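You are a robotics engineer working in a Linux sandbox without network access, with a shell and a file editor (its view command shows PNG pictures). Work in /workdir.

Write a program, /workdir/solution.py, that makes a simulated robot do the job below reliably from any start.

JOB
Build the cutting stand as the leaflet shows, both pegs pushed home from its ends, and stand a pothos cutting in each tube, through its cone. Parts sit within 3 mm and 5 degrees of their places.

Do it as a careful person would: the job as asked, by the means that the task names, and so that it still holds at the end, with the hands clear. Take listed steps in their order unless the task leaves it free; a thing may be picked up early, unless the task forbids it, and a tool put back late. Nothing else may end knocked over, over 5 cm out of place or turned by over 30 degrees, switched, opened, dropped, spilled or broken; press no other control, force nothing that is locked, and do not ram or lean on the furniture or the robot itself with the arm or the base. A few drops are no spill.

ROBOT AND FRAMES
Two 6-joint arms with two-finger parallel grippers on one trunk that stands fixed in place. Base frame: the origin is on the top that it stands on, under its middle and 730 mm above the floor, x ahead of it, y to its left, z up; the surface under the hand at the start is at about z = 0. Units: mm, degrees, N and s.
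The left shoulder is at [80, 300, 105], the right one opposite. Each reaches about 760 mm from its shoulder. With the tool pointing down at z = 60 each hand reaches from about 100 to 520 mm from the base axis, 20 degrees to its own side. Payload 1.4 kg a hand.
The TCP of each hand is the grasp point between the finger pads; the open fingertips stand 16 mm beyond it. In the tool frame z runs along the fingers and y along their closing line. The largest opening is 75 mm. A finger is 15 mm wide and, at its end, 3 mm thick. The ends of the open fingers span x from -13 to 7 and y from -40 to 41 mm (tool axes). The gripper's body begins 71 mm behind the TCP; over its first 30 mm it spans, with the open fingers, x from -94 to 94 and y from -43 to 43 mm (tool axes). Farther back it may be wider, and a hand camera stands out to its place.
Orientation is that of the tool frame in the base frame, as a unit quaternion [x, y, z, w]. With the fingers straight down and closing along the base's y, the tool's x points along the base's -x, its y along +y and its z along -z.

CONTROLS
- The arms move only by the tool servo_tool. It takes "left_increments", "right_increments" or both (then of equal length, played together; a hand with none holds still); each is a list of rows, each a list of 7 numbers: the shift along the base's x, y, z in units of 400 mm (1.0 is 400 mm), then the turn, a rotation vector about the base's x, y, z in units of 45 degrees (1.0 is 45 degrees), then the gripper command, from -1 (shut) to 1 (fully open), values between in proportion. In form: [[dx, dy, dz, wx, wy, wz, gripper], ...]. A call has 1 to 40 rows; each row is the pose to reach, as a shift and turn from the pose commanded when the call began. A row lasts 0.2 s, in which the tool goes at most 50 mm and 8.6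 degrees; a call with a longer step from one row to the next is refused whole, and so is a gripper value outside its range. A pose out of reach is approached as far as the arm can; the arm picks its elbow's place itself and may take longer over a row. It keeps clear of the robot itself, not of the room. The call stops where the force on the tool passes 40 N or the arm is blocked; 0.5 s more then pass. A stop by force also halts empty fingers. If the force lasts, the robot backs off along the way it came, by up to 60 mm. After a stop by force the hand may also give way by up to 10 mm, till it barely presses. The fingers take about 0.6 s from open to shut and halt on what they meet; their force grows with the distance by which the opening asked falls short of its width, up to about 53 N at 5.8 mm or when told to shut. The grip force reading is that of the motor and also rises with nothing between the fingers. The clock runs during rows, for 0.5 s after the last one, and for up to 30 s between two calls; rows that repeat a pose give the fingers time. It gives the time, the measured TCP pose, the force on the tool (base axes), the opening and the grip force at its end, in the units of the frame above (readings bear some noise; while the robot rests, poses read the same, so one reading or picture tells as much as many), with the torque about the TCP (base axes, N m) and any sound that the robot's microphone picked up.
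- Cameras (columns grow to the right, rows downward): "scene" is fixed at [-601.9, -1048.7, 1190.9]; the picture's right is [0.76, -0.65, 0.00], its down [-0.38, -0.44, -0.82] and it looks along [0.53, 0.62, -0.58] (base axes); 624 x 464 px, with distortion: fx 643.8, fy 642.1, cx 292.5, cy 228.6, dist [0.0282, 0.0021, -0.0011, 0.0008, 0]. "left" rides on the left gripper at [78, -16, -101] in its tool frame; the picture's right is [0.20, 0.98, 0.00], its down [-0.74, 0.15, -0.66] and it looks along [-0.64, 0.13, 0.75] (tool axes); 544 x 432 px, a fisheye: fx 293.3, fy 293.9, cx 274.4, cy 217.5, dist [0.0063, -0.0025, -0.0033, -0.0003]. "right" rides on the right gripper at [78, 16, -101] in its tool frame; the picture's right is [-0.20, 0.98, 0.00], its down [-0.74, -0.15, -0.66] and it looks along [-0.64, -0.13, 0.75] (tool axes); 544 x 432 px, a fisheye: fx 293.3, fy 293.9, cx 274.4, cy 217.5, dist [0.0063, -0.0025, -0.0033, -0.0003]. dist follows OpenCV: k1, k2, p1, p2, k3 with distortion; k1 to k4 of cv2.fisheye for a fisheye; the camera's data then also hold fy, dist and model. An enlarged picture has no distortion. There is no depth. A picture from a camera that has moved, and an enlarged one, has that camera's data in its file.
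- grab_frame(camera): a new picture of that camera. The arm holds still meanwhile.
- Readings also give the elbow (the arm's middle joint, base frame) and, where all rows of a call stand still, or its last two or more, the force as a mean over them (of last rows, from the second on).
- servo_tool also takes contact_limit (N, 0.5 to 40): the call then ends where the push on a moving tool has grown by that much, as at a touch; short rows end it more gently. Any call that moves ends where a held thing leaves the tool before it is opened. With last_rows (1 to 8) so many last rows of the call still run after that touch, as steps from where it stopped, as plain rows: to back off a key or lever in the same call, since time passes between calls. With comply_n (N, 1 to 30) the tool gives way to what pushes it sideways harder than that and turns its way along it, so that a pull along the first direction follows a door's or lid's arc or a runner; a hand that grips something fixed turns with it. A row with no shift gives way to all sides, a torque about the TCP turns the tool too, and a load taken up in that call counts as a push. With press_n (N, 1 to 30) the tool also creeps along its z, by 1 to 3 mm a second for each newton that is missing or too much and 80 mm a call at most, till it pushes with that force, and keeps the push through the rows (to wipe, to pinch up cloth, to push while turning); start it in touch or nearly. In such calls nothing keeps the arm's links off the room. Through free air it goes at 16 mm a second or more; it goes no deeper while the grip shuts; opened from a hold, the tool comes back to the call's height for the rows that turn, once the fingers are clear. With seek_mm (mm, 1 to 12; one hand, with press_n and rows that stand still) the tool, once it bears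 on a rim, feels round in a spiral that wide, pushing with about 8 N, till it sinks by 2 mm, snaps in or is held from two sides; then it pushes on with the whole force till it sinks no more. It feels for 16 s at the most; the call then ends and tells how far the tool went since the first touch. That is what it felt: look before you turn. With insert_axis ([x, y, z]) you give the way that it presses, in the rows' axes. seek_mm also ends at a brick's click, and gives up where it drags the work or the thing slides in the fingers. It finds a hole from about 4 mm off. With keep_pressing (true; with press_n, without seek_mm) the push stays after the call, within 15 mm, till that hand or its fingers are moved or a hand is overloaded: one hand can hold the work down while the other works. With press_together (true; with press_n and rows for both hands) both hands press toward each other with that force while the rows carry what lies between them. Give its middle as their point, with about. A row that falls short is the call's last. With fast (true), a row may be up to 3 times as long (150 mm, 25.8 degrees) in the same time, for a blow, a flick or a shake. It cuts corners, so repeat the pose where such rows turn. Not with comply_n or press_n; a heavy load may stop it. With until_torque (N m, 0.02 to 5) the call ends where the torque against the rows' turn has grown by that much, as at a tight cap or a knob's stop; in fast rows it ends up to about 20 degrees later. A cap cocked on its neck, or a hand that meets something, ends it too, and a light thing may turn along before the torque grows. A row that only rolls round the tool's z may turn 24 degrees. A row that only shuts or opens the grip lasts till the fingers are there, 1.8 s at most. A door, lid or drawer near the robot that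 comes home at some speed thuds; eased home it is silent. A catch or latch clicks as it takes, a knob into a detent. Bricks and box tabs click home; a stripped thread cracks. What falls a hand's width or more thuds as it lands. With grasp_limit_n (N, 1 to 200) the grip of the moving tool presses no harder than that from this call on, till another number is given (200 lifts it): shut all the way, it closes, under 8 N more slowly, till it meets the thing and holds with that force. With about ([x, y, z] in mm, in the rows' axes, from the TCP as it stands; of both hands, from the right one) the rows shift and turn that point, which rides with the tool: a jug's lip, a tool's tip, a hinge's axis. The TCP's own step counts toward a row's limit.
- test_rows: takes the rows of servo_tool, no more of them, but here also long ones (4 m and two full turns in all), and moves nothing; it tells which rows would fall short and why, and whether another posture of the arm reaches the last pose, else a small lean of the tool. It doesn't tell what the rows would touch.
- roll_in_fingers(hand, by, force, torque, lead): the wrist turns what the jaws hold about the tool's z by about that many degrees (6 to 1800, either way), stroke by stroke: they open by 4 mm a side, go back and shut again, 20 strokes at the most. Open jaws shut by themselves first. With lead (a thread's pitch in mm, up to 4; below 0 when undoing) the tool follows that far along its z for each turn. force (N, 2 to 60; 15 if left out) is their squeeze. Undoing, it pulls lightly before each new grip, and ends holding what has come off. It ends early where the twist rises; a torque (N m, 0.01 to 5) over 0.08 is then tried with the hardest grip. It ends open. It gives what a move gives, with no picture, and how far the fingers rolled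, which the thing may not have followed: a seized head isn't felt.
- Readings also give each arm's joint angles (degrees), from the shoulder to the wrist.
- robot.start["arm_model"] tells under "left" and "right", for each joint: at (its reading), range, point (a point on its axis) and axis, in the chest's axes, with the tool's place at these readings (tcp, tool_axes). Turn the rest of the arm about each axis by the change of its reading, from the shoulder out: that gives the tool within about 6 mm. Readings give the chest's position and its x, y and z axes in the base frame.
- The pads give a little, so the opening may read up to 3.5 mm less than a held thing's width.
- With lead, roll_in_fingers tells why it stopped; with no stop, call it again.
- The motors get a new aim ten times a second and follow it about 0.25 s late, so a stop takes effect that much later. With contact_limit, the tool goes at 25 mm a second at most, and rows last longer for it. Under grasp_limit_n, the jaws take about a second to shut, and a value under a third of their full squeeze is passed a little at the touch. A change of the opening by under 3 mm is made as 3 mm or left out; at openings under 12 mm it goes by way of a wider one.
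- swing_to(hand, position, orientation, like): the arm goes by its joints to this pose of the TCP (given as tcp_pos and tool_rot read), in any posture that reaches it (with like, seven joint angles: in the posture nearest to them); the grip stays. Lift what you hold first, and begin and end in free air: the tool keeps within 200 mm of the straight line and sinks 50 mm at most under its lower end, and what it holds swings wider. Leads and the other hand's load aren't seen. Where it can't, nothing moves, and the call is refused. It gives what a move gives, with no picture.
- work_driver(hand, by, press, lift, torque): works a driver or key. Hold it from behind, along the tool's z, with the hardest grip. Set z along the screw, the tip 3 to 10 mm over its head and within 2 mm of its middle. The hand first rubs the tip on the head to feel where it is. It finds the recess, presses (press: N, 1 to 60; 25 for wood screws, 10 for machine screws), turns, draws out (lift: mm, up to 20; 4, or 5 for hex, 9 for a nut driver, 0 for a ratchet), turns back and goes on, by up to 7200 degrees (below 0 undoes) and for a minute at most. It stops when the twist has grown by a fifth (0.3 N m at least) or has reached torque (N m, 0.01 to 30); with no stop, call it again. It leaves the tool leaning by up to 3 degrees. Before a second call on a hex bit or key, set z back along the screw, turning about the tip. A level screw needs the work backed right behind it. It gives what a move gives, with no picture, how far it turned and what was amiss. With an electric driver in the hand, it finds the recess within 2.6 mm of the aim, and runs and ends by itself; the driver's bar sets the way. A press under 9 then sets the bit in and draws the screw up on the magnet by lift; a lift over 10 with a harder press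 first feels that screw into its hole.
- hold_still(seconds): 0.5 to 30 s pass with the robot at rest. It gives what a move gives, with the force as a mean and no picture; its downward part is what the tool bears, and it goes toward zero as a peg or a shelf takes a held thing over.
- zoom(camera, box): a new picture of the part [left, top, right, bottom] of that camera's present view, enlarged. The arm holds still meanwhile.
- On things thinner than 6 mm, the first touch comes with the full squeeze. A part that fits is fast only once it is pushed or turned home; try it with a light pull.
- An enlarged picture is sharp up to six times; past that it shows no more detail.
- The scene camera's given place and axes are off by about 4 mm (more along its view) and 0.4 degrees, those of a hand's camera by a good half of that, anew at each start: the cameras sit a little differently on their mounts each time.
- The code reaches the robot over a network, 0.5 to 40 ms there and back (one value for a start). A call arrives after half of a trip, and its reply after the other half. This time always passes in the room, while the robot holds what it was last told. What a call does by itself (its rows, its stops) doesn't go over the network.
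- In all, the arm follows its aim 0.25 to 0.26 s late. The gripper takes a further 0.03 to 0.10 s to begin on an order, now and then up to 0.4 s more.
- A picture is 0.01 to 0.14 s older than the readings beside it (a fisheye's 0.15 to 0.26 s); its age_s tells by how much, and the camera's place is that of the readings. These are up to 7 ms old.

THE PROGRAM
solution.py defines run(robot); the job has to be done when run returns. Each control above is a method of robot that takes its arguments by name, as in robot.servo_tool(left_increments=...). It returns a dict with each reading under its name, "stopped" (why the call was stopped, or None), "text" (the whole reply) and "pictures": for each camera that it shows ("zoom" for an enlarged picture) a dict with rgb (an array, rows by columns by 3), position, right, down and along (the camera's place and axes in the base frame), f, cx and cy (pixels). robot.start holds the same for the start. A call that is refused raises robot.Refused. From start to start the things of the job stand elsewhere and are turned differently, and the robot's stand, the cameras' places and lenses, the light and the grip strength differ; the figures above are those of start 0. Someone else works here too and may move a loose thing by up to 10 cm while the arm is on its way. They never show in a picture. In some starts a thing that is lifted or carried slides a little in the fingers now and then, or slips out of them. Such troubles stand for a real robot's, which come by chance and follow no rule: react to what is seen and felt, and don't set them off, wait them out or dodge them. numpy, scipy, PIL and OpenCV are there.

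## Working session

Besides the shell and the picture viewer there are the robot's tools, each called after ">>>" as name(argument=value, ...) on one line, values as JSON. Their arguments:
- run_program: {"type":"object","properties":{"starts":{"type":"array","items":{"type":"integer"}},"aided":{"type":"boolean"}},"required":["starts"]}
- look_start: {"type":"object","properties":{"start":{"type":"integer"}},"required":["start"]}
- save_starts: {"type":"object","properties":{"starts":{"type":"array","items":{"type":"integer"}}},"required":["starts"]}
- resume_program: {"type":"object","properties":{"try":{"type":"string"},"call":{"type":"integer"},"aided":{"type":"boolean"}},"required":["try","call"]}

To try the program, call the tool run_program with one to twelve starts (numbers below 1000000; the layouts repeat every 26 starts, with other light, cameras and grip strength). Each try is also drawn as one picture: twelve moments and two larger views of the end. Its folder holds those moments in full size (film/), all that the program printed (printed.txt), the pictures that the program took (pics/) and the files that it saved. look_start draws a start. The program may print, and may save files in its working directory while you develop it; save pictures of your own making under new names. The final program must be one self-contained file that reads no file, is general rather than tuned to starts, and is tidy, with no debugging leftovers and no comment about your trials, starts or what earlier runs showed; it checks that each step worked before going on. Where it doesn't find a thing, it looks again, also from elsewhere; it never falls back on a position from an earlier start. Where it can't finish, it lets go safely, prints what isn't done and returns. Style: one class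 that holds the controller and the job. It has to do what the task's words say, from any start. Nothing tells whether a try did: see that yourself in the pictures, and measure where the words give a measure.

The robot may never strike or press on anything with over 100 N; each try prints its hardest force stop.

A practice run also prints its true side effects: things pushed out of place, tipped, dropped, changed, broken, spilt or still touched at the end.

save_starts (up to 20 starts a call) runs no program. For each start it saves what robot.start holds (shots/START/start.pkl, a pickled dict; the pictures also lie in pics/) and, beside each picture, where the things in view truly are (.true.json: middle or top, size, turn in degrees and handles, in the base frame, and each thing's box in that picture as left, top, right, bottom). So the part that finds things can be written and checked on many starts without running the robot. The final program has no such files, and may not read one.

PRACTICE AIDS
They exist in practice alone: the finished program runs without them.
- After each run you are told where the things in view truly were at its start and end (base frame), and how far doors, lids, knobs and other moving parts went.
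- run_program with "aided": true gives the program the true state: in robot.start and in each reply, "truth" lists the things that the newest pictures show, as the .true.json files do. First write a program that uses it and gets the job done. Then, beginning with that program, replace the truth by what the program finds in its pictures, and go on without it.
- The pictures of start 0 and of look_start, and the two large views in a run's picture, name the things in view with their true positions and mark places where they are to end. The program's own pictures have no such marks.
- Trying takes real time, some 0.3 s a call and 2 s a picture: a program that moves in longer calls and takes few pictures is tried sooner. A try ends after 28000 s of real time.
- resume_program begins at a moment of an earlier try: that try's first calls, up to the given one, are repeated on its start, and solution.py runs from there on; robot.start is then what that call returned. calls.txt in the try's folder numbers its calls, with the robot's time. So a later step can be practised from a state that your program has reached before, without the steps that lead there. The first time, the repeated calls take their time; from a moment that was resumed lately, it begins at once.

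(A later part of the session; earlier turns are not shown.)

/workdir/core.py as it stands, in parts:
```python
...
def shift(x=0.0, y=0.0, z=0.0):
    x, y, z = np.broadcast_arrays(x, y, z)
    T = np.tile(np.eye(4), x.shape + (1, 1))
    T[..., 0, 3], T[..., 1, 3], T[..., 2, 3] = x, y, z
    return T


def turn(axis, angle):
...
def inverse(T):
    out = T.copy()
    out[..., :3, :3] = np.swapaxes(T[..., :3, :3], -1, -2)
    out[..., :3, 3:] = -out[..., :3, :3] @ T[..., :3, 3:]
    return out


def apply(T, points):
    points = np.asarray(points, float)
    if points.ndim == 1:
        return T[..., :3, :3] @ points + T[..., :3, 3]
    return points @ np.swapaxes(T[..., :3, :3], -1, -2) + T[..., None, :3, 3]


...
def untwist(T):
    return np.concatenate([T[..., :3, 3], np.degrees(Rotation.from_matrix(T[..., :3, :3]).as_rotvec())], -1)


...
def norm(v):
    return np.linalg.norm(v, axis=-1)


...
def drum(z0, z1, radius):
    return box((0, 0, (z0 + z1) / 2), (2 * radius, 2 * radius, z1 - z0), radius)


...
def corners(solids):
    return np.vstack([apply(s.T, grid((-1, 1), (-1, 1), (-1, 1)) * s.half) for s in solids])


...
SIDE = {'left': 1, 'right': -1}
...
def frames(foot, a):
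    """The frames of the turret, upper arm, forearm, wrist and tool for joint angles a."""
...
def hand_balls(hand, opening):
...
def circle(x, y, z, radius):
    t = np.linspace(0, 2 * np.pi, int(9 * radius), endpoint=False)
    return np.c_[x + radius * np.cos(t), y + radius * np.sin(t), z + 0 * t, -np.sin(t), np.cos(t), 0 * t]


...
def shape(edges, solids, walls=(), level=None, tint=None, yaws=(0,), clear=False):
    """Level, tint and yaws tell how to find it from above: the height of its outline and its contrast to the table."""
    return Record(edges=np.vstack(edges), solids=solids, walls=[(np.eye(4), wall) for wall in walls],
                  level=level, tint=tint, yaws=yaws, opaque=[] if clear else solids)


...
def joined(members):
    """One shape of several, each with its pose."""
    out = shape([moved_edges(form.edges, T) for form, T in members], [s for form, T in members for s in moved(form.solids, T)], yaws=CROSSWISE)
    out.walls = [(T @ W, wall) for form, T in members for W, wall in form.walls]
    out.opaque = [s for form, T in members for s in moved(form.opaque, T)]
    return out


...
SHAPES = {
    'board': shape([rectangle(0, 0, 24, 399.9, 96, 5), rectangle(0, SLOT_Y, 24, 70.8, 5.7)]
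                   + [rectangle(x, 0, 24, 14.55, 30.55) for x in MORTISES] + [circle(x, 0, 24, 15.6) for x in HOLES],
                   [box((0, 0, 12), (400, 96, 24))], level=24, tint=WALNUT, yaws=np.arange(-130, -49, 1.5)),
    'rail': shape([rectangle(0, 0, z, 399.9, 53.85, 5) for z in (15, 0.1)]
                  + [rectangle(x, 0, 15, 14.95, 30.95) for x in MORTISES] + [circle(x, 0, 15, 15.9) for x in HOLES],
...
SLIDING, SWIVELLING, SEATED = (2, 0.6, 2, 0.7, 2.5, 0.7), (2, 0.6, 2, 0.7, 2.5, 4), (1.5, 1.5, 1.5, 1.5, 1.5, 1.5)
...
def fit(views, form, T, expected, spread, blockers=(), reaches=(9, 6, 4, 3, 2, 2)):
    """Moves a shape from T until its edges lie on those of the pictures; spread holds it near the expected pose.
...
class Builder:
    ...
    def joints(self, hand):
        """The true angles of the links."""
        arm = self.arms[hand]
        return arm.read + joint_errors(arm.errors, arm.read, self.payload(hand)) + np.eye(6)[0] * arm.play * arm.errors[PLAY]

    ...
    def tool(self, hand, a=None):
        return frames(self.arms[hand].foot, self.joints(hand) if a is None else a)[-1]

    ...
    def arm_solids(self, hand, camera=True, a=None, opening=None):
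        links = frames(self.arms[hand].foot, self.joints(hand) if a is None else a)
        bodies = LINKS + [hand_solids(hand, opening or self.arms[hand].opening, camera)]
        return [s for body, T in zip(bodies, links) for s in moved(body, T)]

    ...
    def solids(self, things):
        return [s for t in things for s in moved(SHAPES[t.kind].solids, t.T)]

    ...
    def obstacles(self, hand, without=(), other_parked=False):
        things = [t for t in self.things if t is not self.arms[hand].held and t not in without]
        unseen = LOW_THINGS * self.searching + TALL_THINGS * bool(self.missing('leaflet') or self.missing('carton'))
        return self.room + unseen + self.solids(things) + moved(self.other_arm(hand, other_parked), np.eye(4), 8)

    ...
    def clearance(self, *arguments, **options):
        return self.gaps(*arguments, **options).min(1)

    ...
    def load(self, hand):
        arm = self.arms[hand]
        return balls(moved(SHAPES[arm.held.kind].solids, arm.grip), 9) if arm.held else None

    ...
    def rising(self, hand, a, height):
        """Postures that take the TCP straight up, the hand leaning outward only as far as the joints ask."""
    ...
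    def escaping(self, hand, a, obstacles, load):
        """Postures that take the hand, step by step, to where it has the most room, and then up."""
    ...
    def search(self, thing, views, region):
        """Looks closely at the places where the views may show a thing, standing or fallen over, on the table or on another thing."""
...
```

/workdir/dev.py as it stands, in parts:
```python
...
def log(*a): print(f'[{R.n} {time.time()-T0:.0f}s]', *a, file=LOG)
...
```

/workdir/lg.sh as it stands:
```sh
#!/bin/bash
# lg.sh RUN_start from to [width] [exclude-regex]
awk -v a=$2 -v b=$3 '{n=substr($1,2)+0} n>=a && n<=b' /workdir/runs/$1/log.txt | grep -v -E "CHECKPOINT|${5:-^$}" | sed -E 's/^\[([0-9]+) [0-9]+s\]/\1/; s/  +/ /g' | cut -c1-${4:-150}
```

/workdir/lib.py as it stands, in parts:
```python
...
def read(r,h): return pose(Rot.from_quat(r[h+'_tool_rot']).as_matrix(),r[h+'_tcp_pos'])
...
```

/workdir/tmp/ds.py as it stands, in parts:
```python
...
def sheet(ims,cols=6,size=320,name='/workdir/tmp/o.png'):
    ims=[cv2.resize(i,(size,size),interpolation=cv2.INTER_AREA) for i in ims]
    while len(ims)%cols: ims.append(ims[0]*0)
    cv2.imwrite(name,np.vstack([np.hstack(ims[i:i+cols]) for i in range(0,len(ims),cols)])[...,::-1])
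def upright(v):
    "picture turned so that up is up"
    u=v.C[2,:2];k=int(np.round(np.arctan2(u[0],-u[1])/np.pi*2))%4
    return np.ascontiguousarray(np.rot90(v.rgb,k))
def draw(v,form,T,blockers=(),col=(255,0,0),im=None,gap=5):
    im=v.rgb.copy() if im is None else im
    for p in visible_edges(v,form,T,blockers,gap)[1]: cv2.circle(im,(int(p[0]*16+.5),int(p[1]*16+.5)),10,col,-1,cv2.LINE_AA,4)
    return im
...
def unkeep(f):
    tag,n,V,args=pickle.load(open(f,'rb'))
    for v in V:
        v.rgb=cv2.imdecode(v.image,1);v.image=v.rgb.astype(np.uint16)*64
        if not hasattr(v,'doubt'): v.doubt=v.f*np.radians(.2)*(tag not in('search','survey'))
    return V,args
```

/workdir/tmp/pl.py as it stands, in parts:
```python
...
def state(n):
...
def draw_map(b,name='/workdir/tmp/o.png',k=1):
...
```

```bash
cd /workdir/tmp && cat > cs.py <<'E'
import re,glob,sys
from ds import *
for f in sorted(sum([glob.glob(f'/workdir/runs/{r}_*/log.txt') for r in sys.argv[1:]],[])):
    L=open(f).read().split('\n')
    I=[i for i,l in enumerate(L) if '=== take' in l]+[len(L)]
    for i,j in zip(I,I[1:]):
        if 'take cutting' not in L[i]: continue
        m=re.search(r'\[(\d+) .*tilt ([\d.]+)\) (\w+)\[(\d)\].*tcp \[(.*?)\] lean (\d+) a \[(.*?)\]',L[i])
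        tcp=np.array(m[5].split(),float);a=np.array(m[7].split(),float);T=frames(shift(60,300*SIDE[m[3]]),a)[-1]
        B=L[i:j];P=[re.search(r'-> ([\d.]+) force ([\d.]+)',l).groups() for l in B if re.search(r'set_fingers \w+ 4\.[47] ',l)]
        tr=[l.split('TROUBLE')[1].split('[')[0][:34] for l in B if 'TROUBLE' in l]
        low=apply(T,hand_balls(m[3],22)[:,:3])[:,2].min()
        print(f.split('/')[3][:3]+'/'+f.split('start')[1][:3],m[1],f'tilt {float(m[2]):.0f} f{m[4]} d{norm(tcp[:2])/np.sin(np.radians(float(m[6]))):.0f} L{m[6]} cl{np.degrees(np.arcsin(abs(T[2,1]))):.0f} pitch{np.degrees(np.arccos(-T[2,2])):.0f} z{T[2,3]:.0f} n{len(P)}',P[-1] if P else '',tr[:1] or '')
E
python3 cs.py 032 035
```

```text
032/158 741 tilt 86 f0 d4 L90 cl1 pitch5 z18 n1 ('4.8', '4.6') 
032/158 808 tilt 85 f0 d4 L90 cl1 pitch5 z18 n1 ('4.5', '3.1') 
032/158 886 tilt 96 f1 d13 L90 cl14 pitch16 z22 n8 ('3.9', '0.1') 
032/158 951 tilt 91 f1 d15 L75 cl1 pitch15 z8 n1 ('5.0', '7.2') 
032/158 1008 tilt 91 f0 d14 L90 cl1 pitch1 z15 n9 ('4.2', '3.7') 
032/158 1060 tilt 91 f0 d13 L90 cl0 pitch1 z14 n7 ('4.2', '3.3') 
032/162 323 tilt 90 f0 d16 L75 cl1 pitch14 z11 n1 ('4.8', '4.1') 
032/162 1467 tilt 84 f0 d11 L60 cl15 pitch29 z28 n8 ('4.1', '0.0') [' the fingers missed the cutting ']
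032/162 1544 tilt 91 f0 d17 L60 cl1 pitch31 z15 n4 ('4.8', '3.1') 
032/162 1627 tilt 85 f0 d10 L60 cl1 pitch25 z23 n7 ('4.8', '4.3') 
032/162 1688 tilt 91 f0 d17 L60 cl1 pitch31 z16 n8 ('4.4', '4.2') 
032/162 1754 tilt 84 f0 d5 L75 cl1 pitch9 z20 n8 ('4.1', '0.1') [' the fingers missed the cutting ']
032/162 1832 tilt 91 f0 d16 L60 cl1 pitch31 z16 n1 ('4.8', '4.0') 
032/162 1868 tilt 91 f0 d13 L90 cl1 pitch1 z13 n3 ('4.8', '4.1') 
032/166 763 tilt 85 f0 d4 L90 cl0 pitch4 z19 n2 ('4.9', '4.6') 
032/166 830 tilt 85 f0 d11 L90 cl44 pitch45 z14 n2 ('4.6', '5.4') 
032/166 910 tilt 84 f0 d8 L90 cl29 pitch30 z18 n6 ('4.6', '3.3') 
032/166 972 tilt 84 f0 d17 L60 cl60 pitch61 z26 n1 ('4.6', '3.1') 
032/169 429 tilt 91 f0 d13 L90 cl1 pitch1 z11 n3 ('4.8', '3.4') 
032/169 481 tilt 125 f0 d13 L90 cl0 pitch34 z25 n2 ('4.8', '3.7') 
032/169 546 tilt 91 f0 d13 L90 cl1 pitch1 z10 n3 ('5.0', '3.5') 
032/169 1005 tilt 90 f0 d13 L90 cl0 pitch0 z18 n1 ('4.6', '5.1') [' the right arm finds no free way ']
032/169 1062 tilt 79 f0 d8 L90 cl1 pitch10 z27 n1 ('5.0', '3.1') 
032/169 1114 tilt 108 f0 d11 L90 cl0 pitch17 z15 n0  [' the cutting is not where it was ']
032/169 1134 tilt 91 f0 d13 L90 cl0 pitchnan z19 n2 ('4.8', '3.4') 
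032/169 1189 tilt 123 f0 d11 L90 cl12 pitch35 z22 n2 ('4.8', '3.6') 
032/169 1289 tilt 90 f0 d17 L60 cl0 pitch30 z14 n5 ('4.2', '3.2') 
032/171 488 tilt 80 f0 d4 L90 cl14 pitch18 z28 n1 ('4.6', '4.2') 
032/171 937 tilt 85 f0 d16 L105 cl45 pitch48 z16 n1 ('4.6', '3.6') [' a cutting is not where it was ']
032/171 1010 tilt 90 f0 d16 L75 cl29 pitch32 z56 n0  [' the cutting is not where it was ']
032/171 1067 tilt 80 f0 d5 L75 cl15 pitch15 z33 n1 ('4.6', '3.3') 
032/171 1133 tilt 84 f0 d4 L90 cl14 pitch15 z13 n1 ('4.6', '3.6') 
032/171 1185 tilt 125 f0 d13 L90 cl11 pitch37 z18 n5 ('4.9', '3.3') 
032/175 770 tilt 81 f0 d4 L90 cl44 pitch45 z18 n2 ('5.0', '3.9') 
032/175 836 tilt 78 f0 d6 L60 cl28 pitch32 z33 n3 ('4.5', '3.1') 
032/175 904 tilt 79 f0 d5 L75 cl0 pitch5 z29 n6 ('5.0', '3.5') 
032/175 977 tilt 84 f0 d6 L60 cl0 pitch23 z18 n3 ('4.8', '3.5') 
032/179 845 tilt 85 f0 d11 L90 cl60 pitch60 z19 n12 ('5.2', '0.0') [' the fingers missed the cutting ']
032/179 938 tilt 91 f0 d17 L60 cl0 pitch30 z15 n2 ('4.5', '4.3') 
032/179 1009 tilt 84 f1 d17 L60 cl0 pitch23 z31 n8 ('4.2', '0.0') [' the fingers missed the cutting ']
032/179 1097 tilt 85 f0 d4 L90 cl0 pitch5 z20 n7 ('4.8', '4.8') 
032/179 1160 tilt 91 f0 d16 L75 cl1 pitch15 z18 n4 ('4.5', '4.7') 
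032/179 1221 tilt 90 f1 d16 L105 cl0 pitch15 z16 n3 ('4.8', '4.1') 
032/179 1268 tilt 91 f0 d17 L60 cl0 pitch31 z20 n2 ('4.8', '3.1') 
035/182 198 tilt 82 f0 d15 L75 cl1 pitch7 z41 n1 ('4.4', '3.2') 
035/183 741 tilt 84 f0 d11 L90 cl59 pitch60 z20 n2 ('3.8', '0.0') [' the fingers missed the cutting ']
035/183 785 tilt 78 f0 d13 L75 cl14 pitch14 z39 n8 ('4.3', '3.2') [' the left arm finds no free way ']
035/186 203 tilt 80 f0 d6 L60 cl1 pitch19 z27 n8 ('4.7', '3.1') 
035/187 200 tilt 86 f0 d6 L75 cl14 pitch17 z36 n6 ('4.6', '3.5') 
035/189 876 tilt 124 f0 d13 L90 cl12 pitch37 z25 n2 ('4.7', '3.6') 
035/189 945 tilt 80 f0 d6 L60 cl45 pitch47 z32 n3 ('4.7', '5.0') [' the cutting slipped out of the le']
035/189 1003 tilt 84 f0 d11 L60 cl15 pitch28 z25 n5 ('4.6', '3.4') 
035/189 1058 tilt 85 f0 d6 L120 cl15 pitch38 z21 n2 ('4.6', '3.5') 
035/189 1099 tilt 79 f0 d5 L75 cl1 pitch4 z33 n2 ('4.8', '4.5') 
035/190 223 tilt 86 f0 d6 L75 cl1 pitch10 z35 n2 ('4.6', '4.8') 
035/191 565 tilt 86 f0 d6 L60 cl1 pitch26 z15 n1 ('4.5', '3.4') 
035/191 902 tilt 85 f0 d4 L90 cl15 pitch16 z16 n10 ('3.4', '14.8') 
035/191 988 tilt 85 f0 d13 L90 cl58 pitch58 z1 n1 ('4.5', '3.4') 
035/191 1059 tilt 78 f0 d5 L75 cl28 pitch28 z23 n2 ('4.8', '4.0') [' the cutting slipped out of the le']
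035/191 1131 tilt 89 f1 d17 L60 cl1 pitch28 z1 n3 ('4.2', '3.2') 
035/191 1174 tilt 80 f0 d14 L60 cl14 pitch23 z34 n13 ('4.2', '0.0') [' the fingers missed the cutting ']
035/191 1228 tilt 80 f0 d14 L60 cl43 pitch45 z30 n11 ('4.5', '3.0') 
035/191 1301 tilt 92 f0 d14 L90 cl2 pitch2 z15 n2 ('4.8', '3.1') 
035/191 1342 tilt 91 f0 d14 L90 cl2 pitch2 z9 n1 ('4.5', '3.2') 
035/194 792 tilt 85 f0 d10 L60 cl0 pitch25 z24 n2 ('4.6', '3.4') 
035/194 848 tilt 84 f0 d11 L90 cl59 pitch59 z9 n1 ('4.0', '0.1') [' the fingers missed the cutting ']
035/194 892 tilt 85 f0 d4 L90 cl1 pitch6 z16 n1 ('4.8', '4.5') 
035/194 958 tilt 85 f0 d15 L60 cl15 pitch27 z15 n8 ('4.8', '4.8') [' the left arm cannot reach that fa']
035/194 1024 tilt 79 f0 d8 L90 cl58 pitch61 z30 n2 ('4.2', '0.1') [' the fingers missed the cutting ']
035/194 1061 tilt 80 f0 d14 L90 cl71 pitch75 z25 n5 ('4.4', '3.9') 
035/194 1122 tilt 90 f1 d19 L135 cl1 pitch44 z1 n3 ('4.0', '0.3') [' the fingers missed the cutting ']/workdir/tmp/cs.py:13: RuntimeWarning: invalid value encountered in arccos
  print(f.split('/')[3][:3]+'/'+f.split('start')[1][:3],m[1],f'tilt {float(m[2]):.0f} f{m[4]} d{norm(tcp[:2])/np.sin(np.radians(float(m[6]))):.0f} L{m[6]} cl{np.degrees(np.arcsin(abs(T[2,1]))):.0f} pitch{np.degrees(np.arccos(-T[2,2])):.0f} z{T[2,3]:.0f} n{len(P)}',P[-1] if P else '',tr[:1] or '')
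```

```bash
cd /workdir/tmp && grep CHECKPOINT ../runs/035_start183/log.txt | tail -3; cat > t2.py <<'E'
from pl import *
import sys
b=state(sys.argv[1]);h='left'
a=b.joints(h);t=b.arms[h].held
print(a,t.T[:3,3],t.T[:3,2])
for o in b.things:
    if o is t: continue
    g=b.clearance(h,a[None],b.solids([o]),load=b.load(h),floor=-99)[0];g2=b.clearance(h,a[None],b.solids([o]),floor=-99)[0]
    if g<39: print(o.kind,o.serial,g,g2)
print('self',b.clearance(h,a[None],[],load=b.load(h)),'room',b.clearance(h,a[None],b.room,load=b.load(h),floor=-99))
up=b.rising(h,a,160);print(len(up),b.clearance(h,up,b.obstacles(h),load=b.load(h)))
es=b.escaping(h,a,b.obstacles(h),b.load(h));print(len(es),b.clearance(h,es,b.obstacles(h),load=b.load(h)))
im=draw_map(b,None)
def px(P): return np.c_[(800-P[:,1]),(760-P[:,0])].astype(np.int32)
for s in b.arm_solids(h): cv2.polylines(im,[cv2.convexHull(px(corners([s])))],True,(0,0,0),1)
cv2.imwrite('o.png',im)
E
python3 t2.py $(grep CHECKPOINT ../runs/035_start183/log.txt | tail -1 | awk '{print $NF}')
```

```text
[773 1966s] CHECKPOINT cutting call 773 183_1837.0
[815 2037s] CHECKPOINT cutting call 815 183_1929.1
[816 2043s] CHECKPOINT cutting call 816 183_1931.7
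[ 16.7  41.5  61.9  62.1  -1.4 -83.6] [538.6 546.2  32.1] [ 0.1 -1.   0.2]
leaflet 2 -20.63885520389133 28.574239816346214
block 3 23.359936074044914 35.32400622198115
self [26.5] room [40.]
17 [-20.6 -20.6 -20.6 -20.5 -20.5 -20.4 -20.4 -19.1 -15.2 -10.8  -4.   -4.   -4.5  -0.6   4.    8.6  13.5]
19 [-20.6 -10.7  -3.2  -0.8  -0.9   0.3   0.6   5.4   8.6  14.8  19.7  17.7  16.7  16.6  17.7  19.5  22.   24.4  27.2]
```

View /workdir/tmp/o.png

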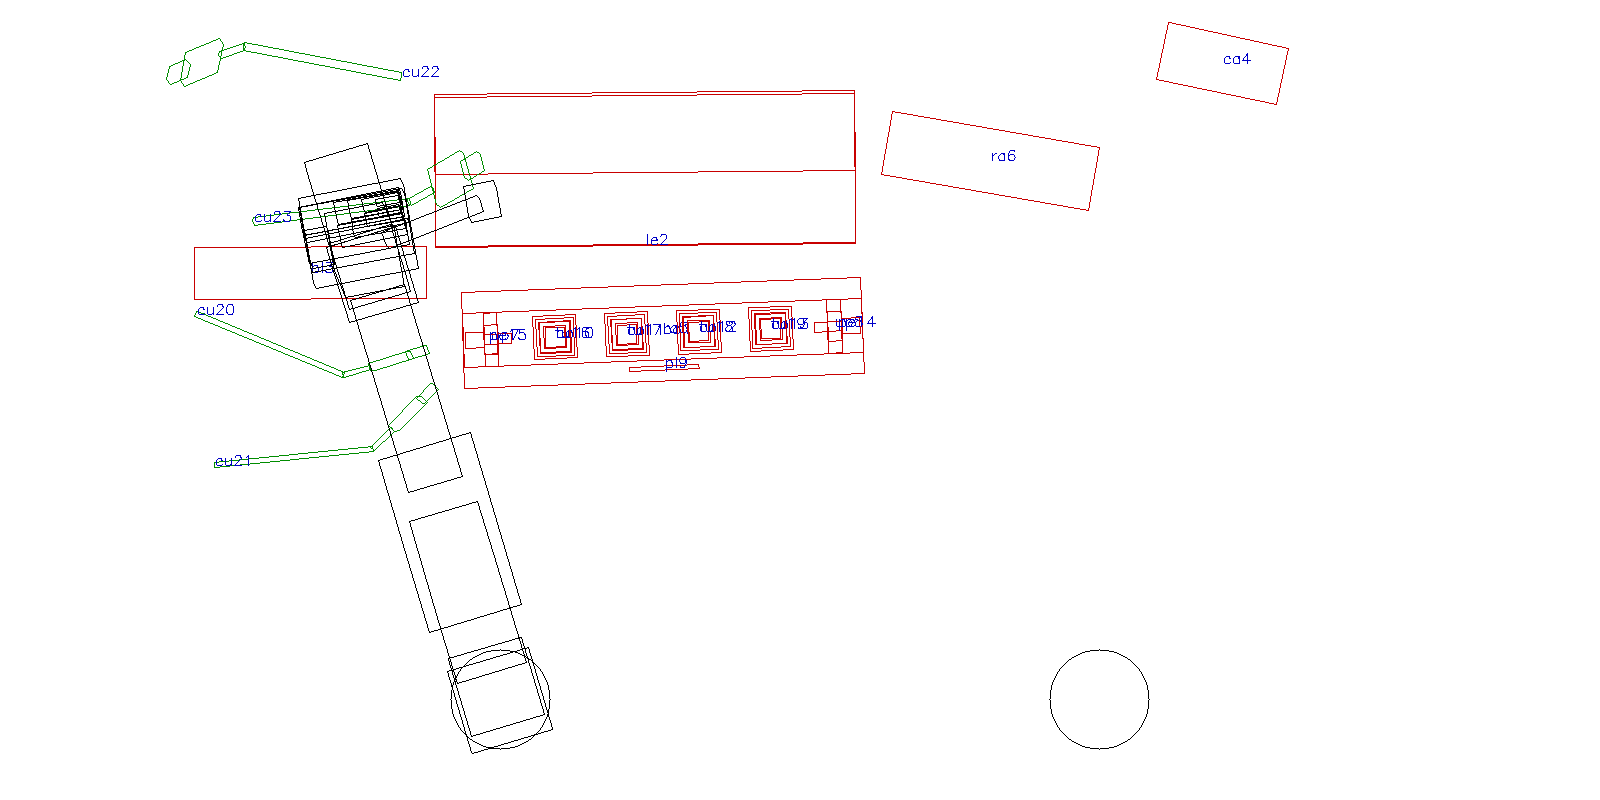

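```bash
cd /workdir && grep -n "take tube" runs/035_start186/log.txt | cut -c1-200; ./lg.sh 035_start182 630 660 170
```

```text
352:[673 1595s] === take tube16 (176.7,114.5,-0.1 yaw -0.0 tilt 0.1) right[0] cost 3.4 seat 108 tcp [ -1.  -2. 102.] lean 30 a [74. 17. 93. 40. -1. -1.]
383:[704 1664s] === take tube17 (645.1,134.2,-0.8 yaw -0.0 tilt 0.1) left[0] cost 6.3 seat 36 tcp [ -2.   4. 100.] lean 60 a [-6. 51. 54. 31. 44. 34.]
630 === INJECT ('tube', 4) 0.91 (382.2,215.7,142.7 yaw -44.8 tilt 0.3)
631 offset tube18 gap 0.0 aside 0.0
632 set_fingers left 52 -> 52.1 force 0.0
632 === TROUBLE the tube slipped out of the left hand ['g', 'mount', 'sight_seat', 'go_to', 'go', 'g', 'set_fingers', 'command', 'lose']
642 locate stand 3 pic 135 share 0.54 n 1056 moved [-0.2 -0.6 0.3 -0.1 0.1 0.1] (382.1,109.2,0.3 yaw -89.6 tilt 0.1)
642 locate_along tube 3 pic 138 share 0.41 n 142 moved [ 0. 0.8 4.1 -0.7 0.1 0. ] (382.1,217.2,22.5 yaw -89.6 tilt 0.8)
642 locate tube 3 pic 141 share 0.34 n 110 moved [ 0.5 -2.2 0.6 -1.7 0.7 -0. ] (380.9,215.1,18.5 yaw -44.7 tilt 1.8)
651 locate stand 3 pic 144 share 0.72 n 1608 moved [-0.4 -0.5 -0. -0. -0.1 -0.1] (381.6,109.6,0.3 yaw -89.6 tilt 0.1)
651 find_lost === board1 loose host None (381.6,109.6,0.3 yaw -89.6 tilt 0.1)
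```

```bash
cd /workdir && cat > tmp/ts.py <<'E'
import re,glob,sys
for f in sorted(sum([glob.glob(f'/workdir/runs/{r}_*/log.txt') for r in sys.argv[2:]],[])):
    L=open(f).read().split('\n')
    I=[i for i,l in enumerate(L) if '=== take' in l]+[len(L)]
    out=[]
    for i,j in zip(I,I[1:]):
        if 'take '+sys.argv[1] not in L[i] or 'RELAY' in L[i]: continue
        lean=re.search(r'lean (\d+)',L[i])[1];fam=re.search(r'\w+\[(\d)\] cost',L[i])[1];B=L[i:j]
        e=[k for k,l in enumerate(B) if 'mount ===' in l or 'TROUBLE' in l]
        B=B[:e[0]+1] if e else B
        n=int(B[-1][1:].split()[0])-int(B[0][1:].split()[0]) if B[-1] else -1
        H=[re.search(r'share ([\d.]+)',l)[1][1:] for l in B if '] held pic' in l]
        out.append(f"L{lean}{'*' if fam!='0' else ''} c{n} {'/'.join(H[:2])}{'!' if 'TROUBLE' in B[-1] else ''}")
    print(f.split('/')[3],' | '.join(out))
E
python3 tmp/ts.py tube 028 032 035; python3 tmp/ts.py cone 032 035
```

```text
028_start104 L50 c35 .68/.65 | L30 c32 .76/.75 | L30 c30 .59/.63 | L30 c33 .66/.70
028_start105 L60 c17 .66/.65!
028_start107 
028_start108 L30 c33 .65/.61 | L60 c34 .74/.73 | L40 c32 .74/.71 | L30 c34 .71/.69
028_start109 L30 c33 .69/.70 | L50 c31 .79/.75 | L40 c32 .73/.70
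028_start111 L30 c33 .56/.54 | L40 c33 .58/.60 | L30 c32 .58/.61 | L30 c32 .66/.63
028_start112 L30 c32 .76/.64 | L40 c36 .48/.53 | L30 c33 .69/.71 | L30 c33 .69/.73
028_start113 L40 c33 .61/.65 | L40 c28 .75/.72 | L30 c29 .74/.72 | L50 c32 .74/.76
028_start115 L50 c32 .55/.62 | L50 c32 .76/.76 | L30 c30 .71/.74 | L20 c29 .75/.71
032_start158 L20 c34 .67/.73 | L30 c32 .52/.46 | L30 c36 .63/.65 | L30 c34 .70/.73
032_start162 L50 c33 .69/.69 | L40 c31 .54/.55 | L60 c4 ! | L60 c34 .65/.68 | L70 c36 .68/.66
032_start166 L30 c31 .61/.66 | L40 c33 .72/.67 | L50 c31 .72/.74 | L40 c31 .76/.69
032_start169 L40 c34 .75/.72 | L30 c31 .69/.69 | L30 c30 .62/.61 | L40 c30 .67/.66
032_start171 L40 c32 .71/.69 | L40 c32 .70/.75 | L40 c31 .80/.72 | L30 c30 .79/.72
032_start173 
032_start175 L30 c31 .60/.61 | L50 c32 .71/.77 | L40 c33 .68/.69 | L30 c33 .48/.50
032_start177 
032_start178 
032_start179 L30 c30 .50/.52 | L30 c34 .50/.52 | L40 c35 .43/.48 | L30 c32 .72/.73
035_start182 L50 c33 .72/.66 | L30 c31 .68/.68 | L30 c33 .69/.71 | L30 c17 .60/.56!
035_start183 L60 c33 .69/.68 | L30 c33 .69/.76 | L30 c32 .73/.72 | L50 c31 .68/.72
035_start185 L30 c32 .57/.61 | L30 c31 .59/.60 | L60 c19 .64/.66! | L50 c36 .72/.66
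035_start186 L30 c30 .65/.61 | L60 c174 .53/.48!
035_start187 L30 c29 .69/.69 | L50 c32 .78/.76 | L40 c34 .68/.68 | L50 c18 .73!
035_start189 L30 c30 .66/.68 | L40 c36 .66/.66 | L30 c29 .80/.73 | L30 c29 .76/.70
035_start190 L30 c33 .76/.66 | L40 c19 .60/.62! | L30 c28 .75/.70 | L30 c31 .65/.64
035_start191 L40 c35 .44/.39 | L40 c32 .69/.69 | L30 c33 .73/.69 | L50 c34 .77/.76
035_start194 L30 c53 .48/.53 | L30 c31 .49/.49 | L40 c33 .61/.62 | L40 c34 .66/.65
032_start158 L30 c5 ! | L30 c28 .74/.78 | L40 c34 .70/.76 | L30 c29 .60/.76 | L30 c28 .72/.70
032_start162 L40 c30 .71/.65 | L30 c26 .71/.72 | L30 c27 .71/.71 | L30 c30 .69/.75
032_start166 L30 c5 ! | L30 c26 .73/.70 | L20 c30 .67/.74 | L40 c28 .70/.82 | L20 c30 .71/.75
032_start169 L30 c30 .78/.74 | L30 c29 .67/.79 | L50 c33 .74/.74 | L30 c33 .70/.83
032_start171 L30 c29 .63/.72 | L30 c29 .59/.71 | L30 c16 .68/.69! | L40 c28 .71/.75 | L40 c4 ! | L30 c29 .71/.70
032_start173 
032_start175 L30 c30 .63/.68 | L30 c30 .65/.67 | L30 c29 .71/.70 | L30 c29 .62/.60
032_start177 
032_start178 
032_start179 L30 c31 .67/.69 | L20 c30 .47/.55 | L30 c4 ! | L30 c4 ! | L30 c36 .63/.72 | L40 c31 .59/.63
035_start182 
035_start183 L30 c34 .65/.72 | L40 c29 .59/.67 | L50 c32 .65/.62 | L30 c17 .72! | L30 c27 .78/.76
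035_start185 
035_start186 
035_start187 
035_start189 L50 c33 .70/.69 | L40 c33 .72/.72 | L30 c31 .73/.73 | L30 c15 .66/.72! | L40 c29 .55/.67
035_start190 
035_start191 L30 c29 .73/.71 | L30 c4 ! | L40 c19 .61/.66! | L30 c31 .67/.68 | L30 c30 .65/.69 | L50* c49 .30/.29
035_start194 L30 c5 ! | L30 c29 .73/.69 | L30 c27 .69/.72 | L30 c26 .77/.73 | L30 c14 .71! | L40 c28 .61/.73
```

```bash
cd /workdir && ./lg.sh 035_start186 704 880 130 "set_fingers|settle" | awk '!/left_to_go/ || (++k%6==1)' | head -90
```

```text
704 === take tube17 (645.1,134.2,-0.8 yaw -0.0 tilt 0.1) left[0] cost 6.3 seat 36 tcp [ -2. 4. 100.] lean 60 a [-6. 51. 54. 31. 44
709 locate tube 1 pic 134 share 0.74 n 291 moved [ 0.7 1.7 -0.4 -0.1 0. 0. ] (645.8,135.9,-1.2 yaw -0.0 tilt 0.2)
720 held pic 135 share 0.53 n 210 slid [-0.9 -0. 3.9 0. -5.5 -0.1]
721 held pic 136 share 0.48 n 193 slid [-2.7 -0. 1. 0. -6.7 -0. ]
721 held pic 137 share 0.44 n 166 slid [-11. -0.2 -7.2 0.1 -6.7 -0.2]
721 held pic 138 share 0.34 n 94 slid [ 8.4 -0.1 7.5 0. -8.2 -0. ]
721 held pic 139 share 0.31 n 85 slid [ 2.3 -0. -1.2 0. -10.5 -0. ]
724 held pic 140 share 0.52 n 207 slid [ 0.1 -0. 0.1 -0.1 -0.1 0.1]
725 held pic 141 share 0.49 n 190 slid [ 0.2 0. 0. 0. -0.1 -0. ]
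725 held pic 142 share 0.42 n 127 slid [ 0.7 -0. 0.2 0. 0.8 -0.1]
725 held pic 143 share 0.43 n 122 slid [ 0.1 -0.1 -0.2 0.1 0.8 -0.1]
725 held pic 144 share 0.44 n 118 slid [-13.7 -0. 1.1 0.1 6.1 -0.1]
726 locate stand 1 pic 145 share 0.88 n 495 moved [ 0.3 0. 0. -0.1 -0.1 -0.3] (393.5,-103.4,0.0 yaw -90.8 tilt 0.1)
729 left_to_go 81.3 [ 3.7 3.9 81.3 0.8 -0.9 0.1] F [2.4, -2.4, 1.6] w 28.8
735 left_to_go 81.0 [ 7.1 0.2 81. 0.4 -0.8 -0.3] F [0.0, -0.2, 1.0] w 28.6
741 left_to_go 79.8 [ 1.9 7.7 79.8 0.7 -0.2 0.2] F [-0.4, -0.6, 1.1] w 28.6
746 held pic 146 share 0.51 n 202 slid [ 0.1 -0. -0.3 0. 0.4 -0. ]
747 held pic 147 share 0.53 n 204 slid [ 0.1 -0. -0.3 0. 0.4 -0. ]
747 held pic 148 share 0.37 n 113 slid [ 0.4 0. -0.2 0.1 0.7 -0.1]
747 held pic 149 share 0.43 n 118 slid [ 5.8 -0.1 6. 0.1 0.3 -0.1]
747 held pic 150 share 0.46 n 126 slid [-7.7 -0. -4.9 0.1 -0.6 -0.1]
748 locate stand 1 pic 151 share 0.90 n 513 moved [-0.6 0.6 -0.1 -0. -0. 0.2] (394.1,-102.8,-0.1 yaw -90.5 tilt 0.0)
757 left_to_go 81.1 [-3.1 0.4 81.1 0.3 -0.4 0.1] F [1.1, -0.1, 2.0] w 28.6
763 left_to_go 81.5 [ 5.8 -4.7 81.5 -0.1 -0.6 -0.5] F [-0.5, 0.4, 0.0] w 28.6
770 held pic 152 share 0.48 n 187 slid [-0.2 -0.1 -0.1 0.1 0.2 -0.1]
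771 held pic 153 share 0.58 n 219 slid [ 0.1 -0. -0.5 0.1 1.3 -0.1]
771 held pic 154 share 0.40 n 126 slid [-0.2 -0. -0.1 0.1 0.1 -0.1]
771 held pic 155 share 0.45 n 122 slid [ 6.3 -0.1 8.7 0.1 0.1 -0.1]
771 held pic 156 share 0.46 n 126 slid [-7.1 -0.1 -4.8 0.1 0.1 -0.1]
781 locate tube 3 pic 159 share 0.26 n 100 moved [ 0.1 0.7 -0.2 -0.4 -0. -0. ] (391.5,-137.1,115.6 yaw 14.3 tilt 0.8)
781 locate stand 3 pic 162 share 0.69 n 1574 moved [-0. -1.7 0. -0.2 0. 0. ] (392.4,-102.7,0.0 yaw -90.5 tilt 0.2)
787 left_to_go 80.1 [ 1.3 3.4 80.1 0.5 -0.6 0. ] F [-0.2, 0.3, -0.2] w 28.6
793 left_to_go 80.7 [-3. 5.9 80.7 0.7 -0.3 0.2] F [0.8, -2.5, 3.2] w 28.6
802 held pic 163 share 0.52 n 200 slid [-0.2 0. 0.1 -0. -0.1 0. ]
803 held pic 164 share 0.52 n 196 slid [ 0. 0. -0.2 -0. 0.2 0. ]
803 held pic 165 share 0.36 n 108 slid [ 0.1 0. -0.1 -0. 0.3 -0. ]
803 held pic 166 share 0.49 n 128 slid [ 2.1 -0. 12.4 0. 3. 0. ]
803 held pic 167 share 0.43 n 117 slid [-10.9 0. -3.1 -0. 5.2 0. ]
804 locate stand 1 pic 168 share 0.78 n 442 moved [-0.4 0.9 -0. 0. -0. -0.1] (393.3,-102.4,-0.0 yaw -90.6 tilt 0.0)
808 left_to_go 81.2 [ 3.6 3.7 81.2 0.8 -1. 0.1] F [1.8, -2.5, 2.1] w 28.6
814 left_to_go 80.7 [ 8.3 0.2 80.7 0.4 -0.7 -0.5] F [-1.4, 1.8, -0.6] w 28.6
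820 left_to_go 77.9 [ 3.3 8.9 77.9 0.8 -0.5 0.1] F [1.2, -0.3, 1.2] w 28.6
825 held pic 169 share 0.51 n 199 slid [-0.1 0. 0.1 -0. -0. 0.1]
826 held pic 170 share 0.56 n 209 slid [-1.8 -0. 0.6 -0.1 3.1 0.1]
826 held pic 171 share 0.39 n 119 slid [-0.2 0.1 0. -0. -0.3 0. ]
826 held pic 172 share 0.50 n 132 slid [ 1.2 0.1 13.3 -0.1 3.7 0.1]
826 held pic 173 share 0.47 n 127 slid [-11.1 0.1 -3.4 -0.1 3.5 0.1]
827 locate stand 1 pic 174 share 0.87 n 491 moved [-0.1 0.4 0. 0.1 -0. 0. ] (393.7,-102.3,0.0 yaw -90.6 tilt 0.1)
836 left_to_go 81.7 [-1.5 -0.1 81.7 0.3 -0.4 -0.1] F [0.8, -1.9, 2.6] w 28.6
842 left_to_go 4.6 [ 0.5 -0.2 4.6 0.1 -0.1 -0.1] F [0.5, -1.0, 0.6] w 28.6
848 left_to_go 4.7 [ 0.6 7.7 4.7 3.2 -0.9 0.2] F [0.6, 0.2, 0.4] w 28.6
854 left_to_go 4.2 [-4.9 0.1 4.2 0.5 3.2 -0.1] F [0.1, -1.3, 1.7] w 28.6
858 held pic 175 share 0.29 n 110 slid [-0.1 -0.1 0.1 0. -0.1 -0. ]
859 held pic 176 share 0.43 n 156 slid [-7.2 -0.1 9.2 0. -7. -0. ]
859 held pic 177 share 0.33 n 109 slid [-14.4 -0. -1.2 0. -12.5 -0. ]
859 held pic 178 share 0.27 n 74 slid [-0.1 -0. -0. 0. 0.1 -0. ]
859 held pic 179 share 0.37 n 83 slid [-10.9 -0. 7.4 0. -7. -0. ]
868 locate tube 3 pic 182 share 0.27 n 101 moved [ 0.7 -0.1 -0.1 0.3 0.4 0. ] (388.3,-124.0,101.6 yaw 14.9 tilt 3.6)
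868 locate stand 3 pic 185 share 0.35 n 921 moved [ 1.6 0.9 0.2 0. 0. -0.4] (394.5,-103.9,0.2 yaw -91.0 tilt 0.1)
877 locate tube 3 pic 188 share 0.25 n 90 moved [ 0.4 -0.3 0.5 0.3 0.1 -0. ] (388.4,-124.8,102.6 yaw 14.8 tilt 3.4)
877 locate stand 3 pic 191 share 0.44 n 1032 moved [ 1.7 1.6 0.2 -0.1 -0. -0.3] (395.3,-104.0,0.2 yaw -90.9 tilt 0.1)
878 === TROUBLE the stand is not where it was ['g', 'mount', 'sight_seat']
```

```bash
cd /workdir/tmp && cat > t3.py <<'E'
from ds import *
V,(name,tool,grip,doubt,bl,res)=unkeep('../runs/035_start186/k135.pkl');v=V[0];form=SHAPES['tube']
pads = turn('y', np.degrees(np.arctan2(grip[0, 2], grip[2, 2])))
held,T=joined([(form,inverse(pads)@grip)]),tool@pads
r=fit([v],held,T,T,SLIDING,bl);print(r.share,untwist(inverse(T)@r.T))
for ang in (-6,-3,0,3,6,9):
    S=T@turn('y',ang);r=fit([v],held,S,S,SLIDING,bl);print(ang,r.share,r.count,untwist(inverse(T)@r.T))
ims=[v.rgb,draw(v,form,tool@grip,bl),draw(v,form,tool@res,bl)]
V,args=unkeep('../runs/035_start186/k159.pkl')
for w in V: 
    w.rgb=draw(w,form,args[-1],args[-2]);ims.append(upright(w))
sheet(ims,3,544)
E
python3 t3.py
```

```text
0.4 [-0.01 -0.01  0.24 -0.03  0.08 -0.  ]
-6 0.33658536585365856 138 [ 0.35 -0.07  0.4  -0.06 -6.86 -0.01]
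-3 0.37789203084832906 147 [-0.09 -0.02  0.02 -0.03 -2.61 -0.  ]
0 0.4 154 [-0.01 -0.01  0.24 -0.03  0.08 -0.  ]
3 0.3378016085790885 126 [ 0.1  -0.01  0.37 -0.02  2.27 -0.  ]
6 0.3489736070381232 119 [ 0.38 -0.04 -0.68 -0.02  5.29 -0.  ]
9 0.3202416918429003 106 [ 0.08 -0.01 -0.62 -0.03  9.    0.  ]
```

View /workdir/tmp/o.png

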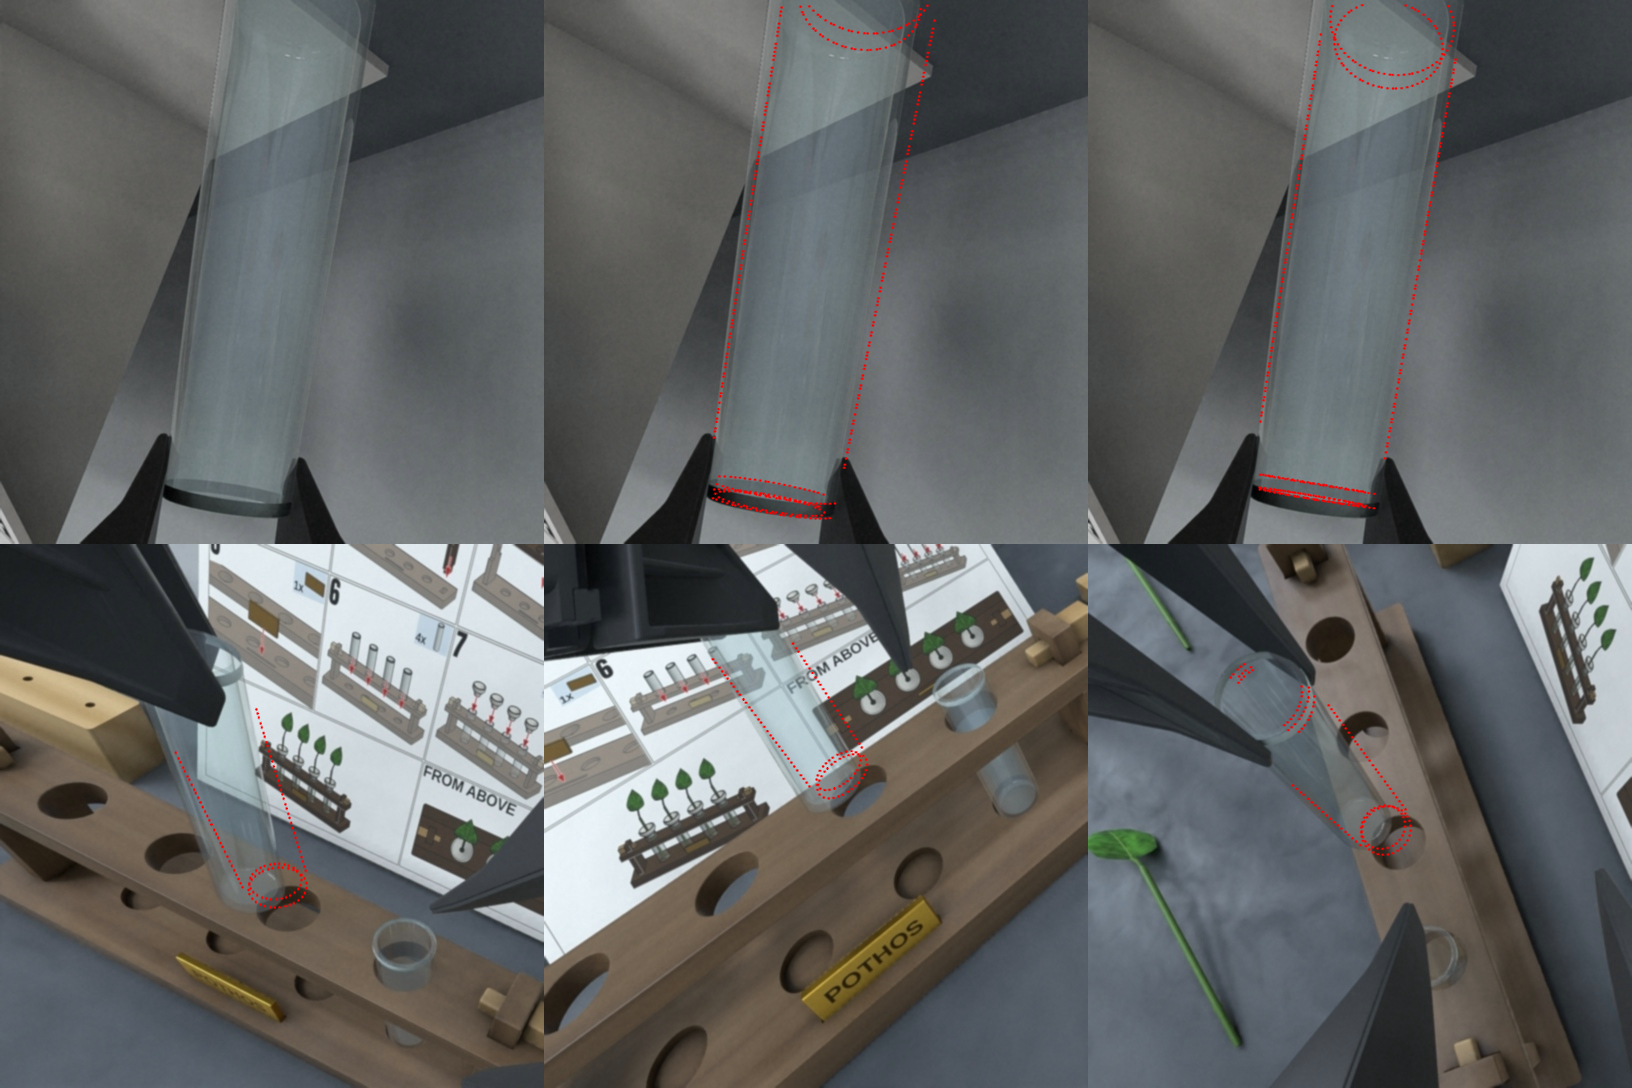

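```bash
cd /workdir/tmp && cat > t4.py <<'E'
from ds import *
import re,core
D=[]
for f in sorted(glob.glob('../runs/03[25]_*/log.txt')):
    L=open(f).read().split('\n');new=None
    for l in L:
        if '=== take' in l: new=l if 'take tube' in l else None
        m=re.search(r'\] held pic (\d+)',l)
        if m and new: D.append((f[:-7]+f'k{int(m[1]):03d}.pkl',re.search(r'lean (\d+)',new)[1]));new=None
pickle.dump(D,open('held_tubes.pkl','wb'));print(len(D))
rings=[circle(0, 0, z, radius) for z, radius in ((105, 15.05), (105, 12.7), (101.8, 15.05), (5, 12), (0.8, 13.6))]
forms={'now':SHAPES['tube']}
for r in (12.2,12.7,13.2): forms[f'in{r}']=shape(rings,[drum(0,105,15)],[(5,15,100,15),(6,r,100,r)],level=105,clear=True)
out={k:[] for k in forms}
for f,lean in D[::2]:
    V,(name,tool,grip,doubt,bl,res)=unkeep(f);v=V[0]
    pads = turn('y', np.degrees(np.arctan2(grip[0, 2], grip[2, 2])))
    for k,form in forms.items():
        held,T=joined([(form,inverse(pads)@grip)]),tool@pads
        R=[fit([v],held,S,S,(2,1,2,1.5,2.5,0.7),bl) for S in T@turn('x',np.array([-1.5,0,1.5]))]
        r=max(R,key=lambda r:r.share);out[k].append([R[1].share,r.share,*untwist(inverse(T)@r.T)])
for k,o in out.items():
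    o=np.array(o);print(k,'mean',o.mean(0),'sd',o.std(0),'min',o[:,1].min())
E
python3 t4.py
```

```text
67
now mean [0.68 0.69 0.01 0.1  0.27 0.13 0.01 0.  ] sd [0.08 0.08 0.3  0.2  0.34 0.58 0.28 0.01] min 0.5065274151436031
in12.2 mean [0.63 0.64 0.06 0.08 0.25 0.18 0.05 0.  ] sd [0.09 0.08 0.22 0.19 0.3  0.55 0.21 0.01] min 0.4422735346358792
in12.7 mean [ 0.66  0.67 -0.04  0.08  0.28  0.14 -0.02  0.  ] sd [0.1  0.08 0.25 0.18 0.32 0.53 0.28 0.  ] min 0.5249500998003992
in13.2 mean [0.56 0.57 0.04 0.07 0.26 0.19 0.04 0.  ] sd [0.06 0.05 0.21 0.16 0.3  0.56 0.22 0.  ] min 0.4679715302491103
```

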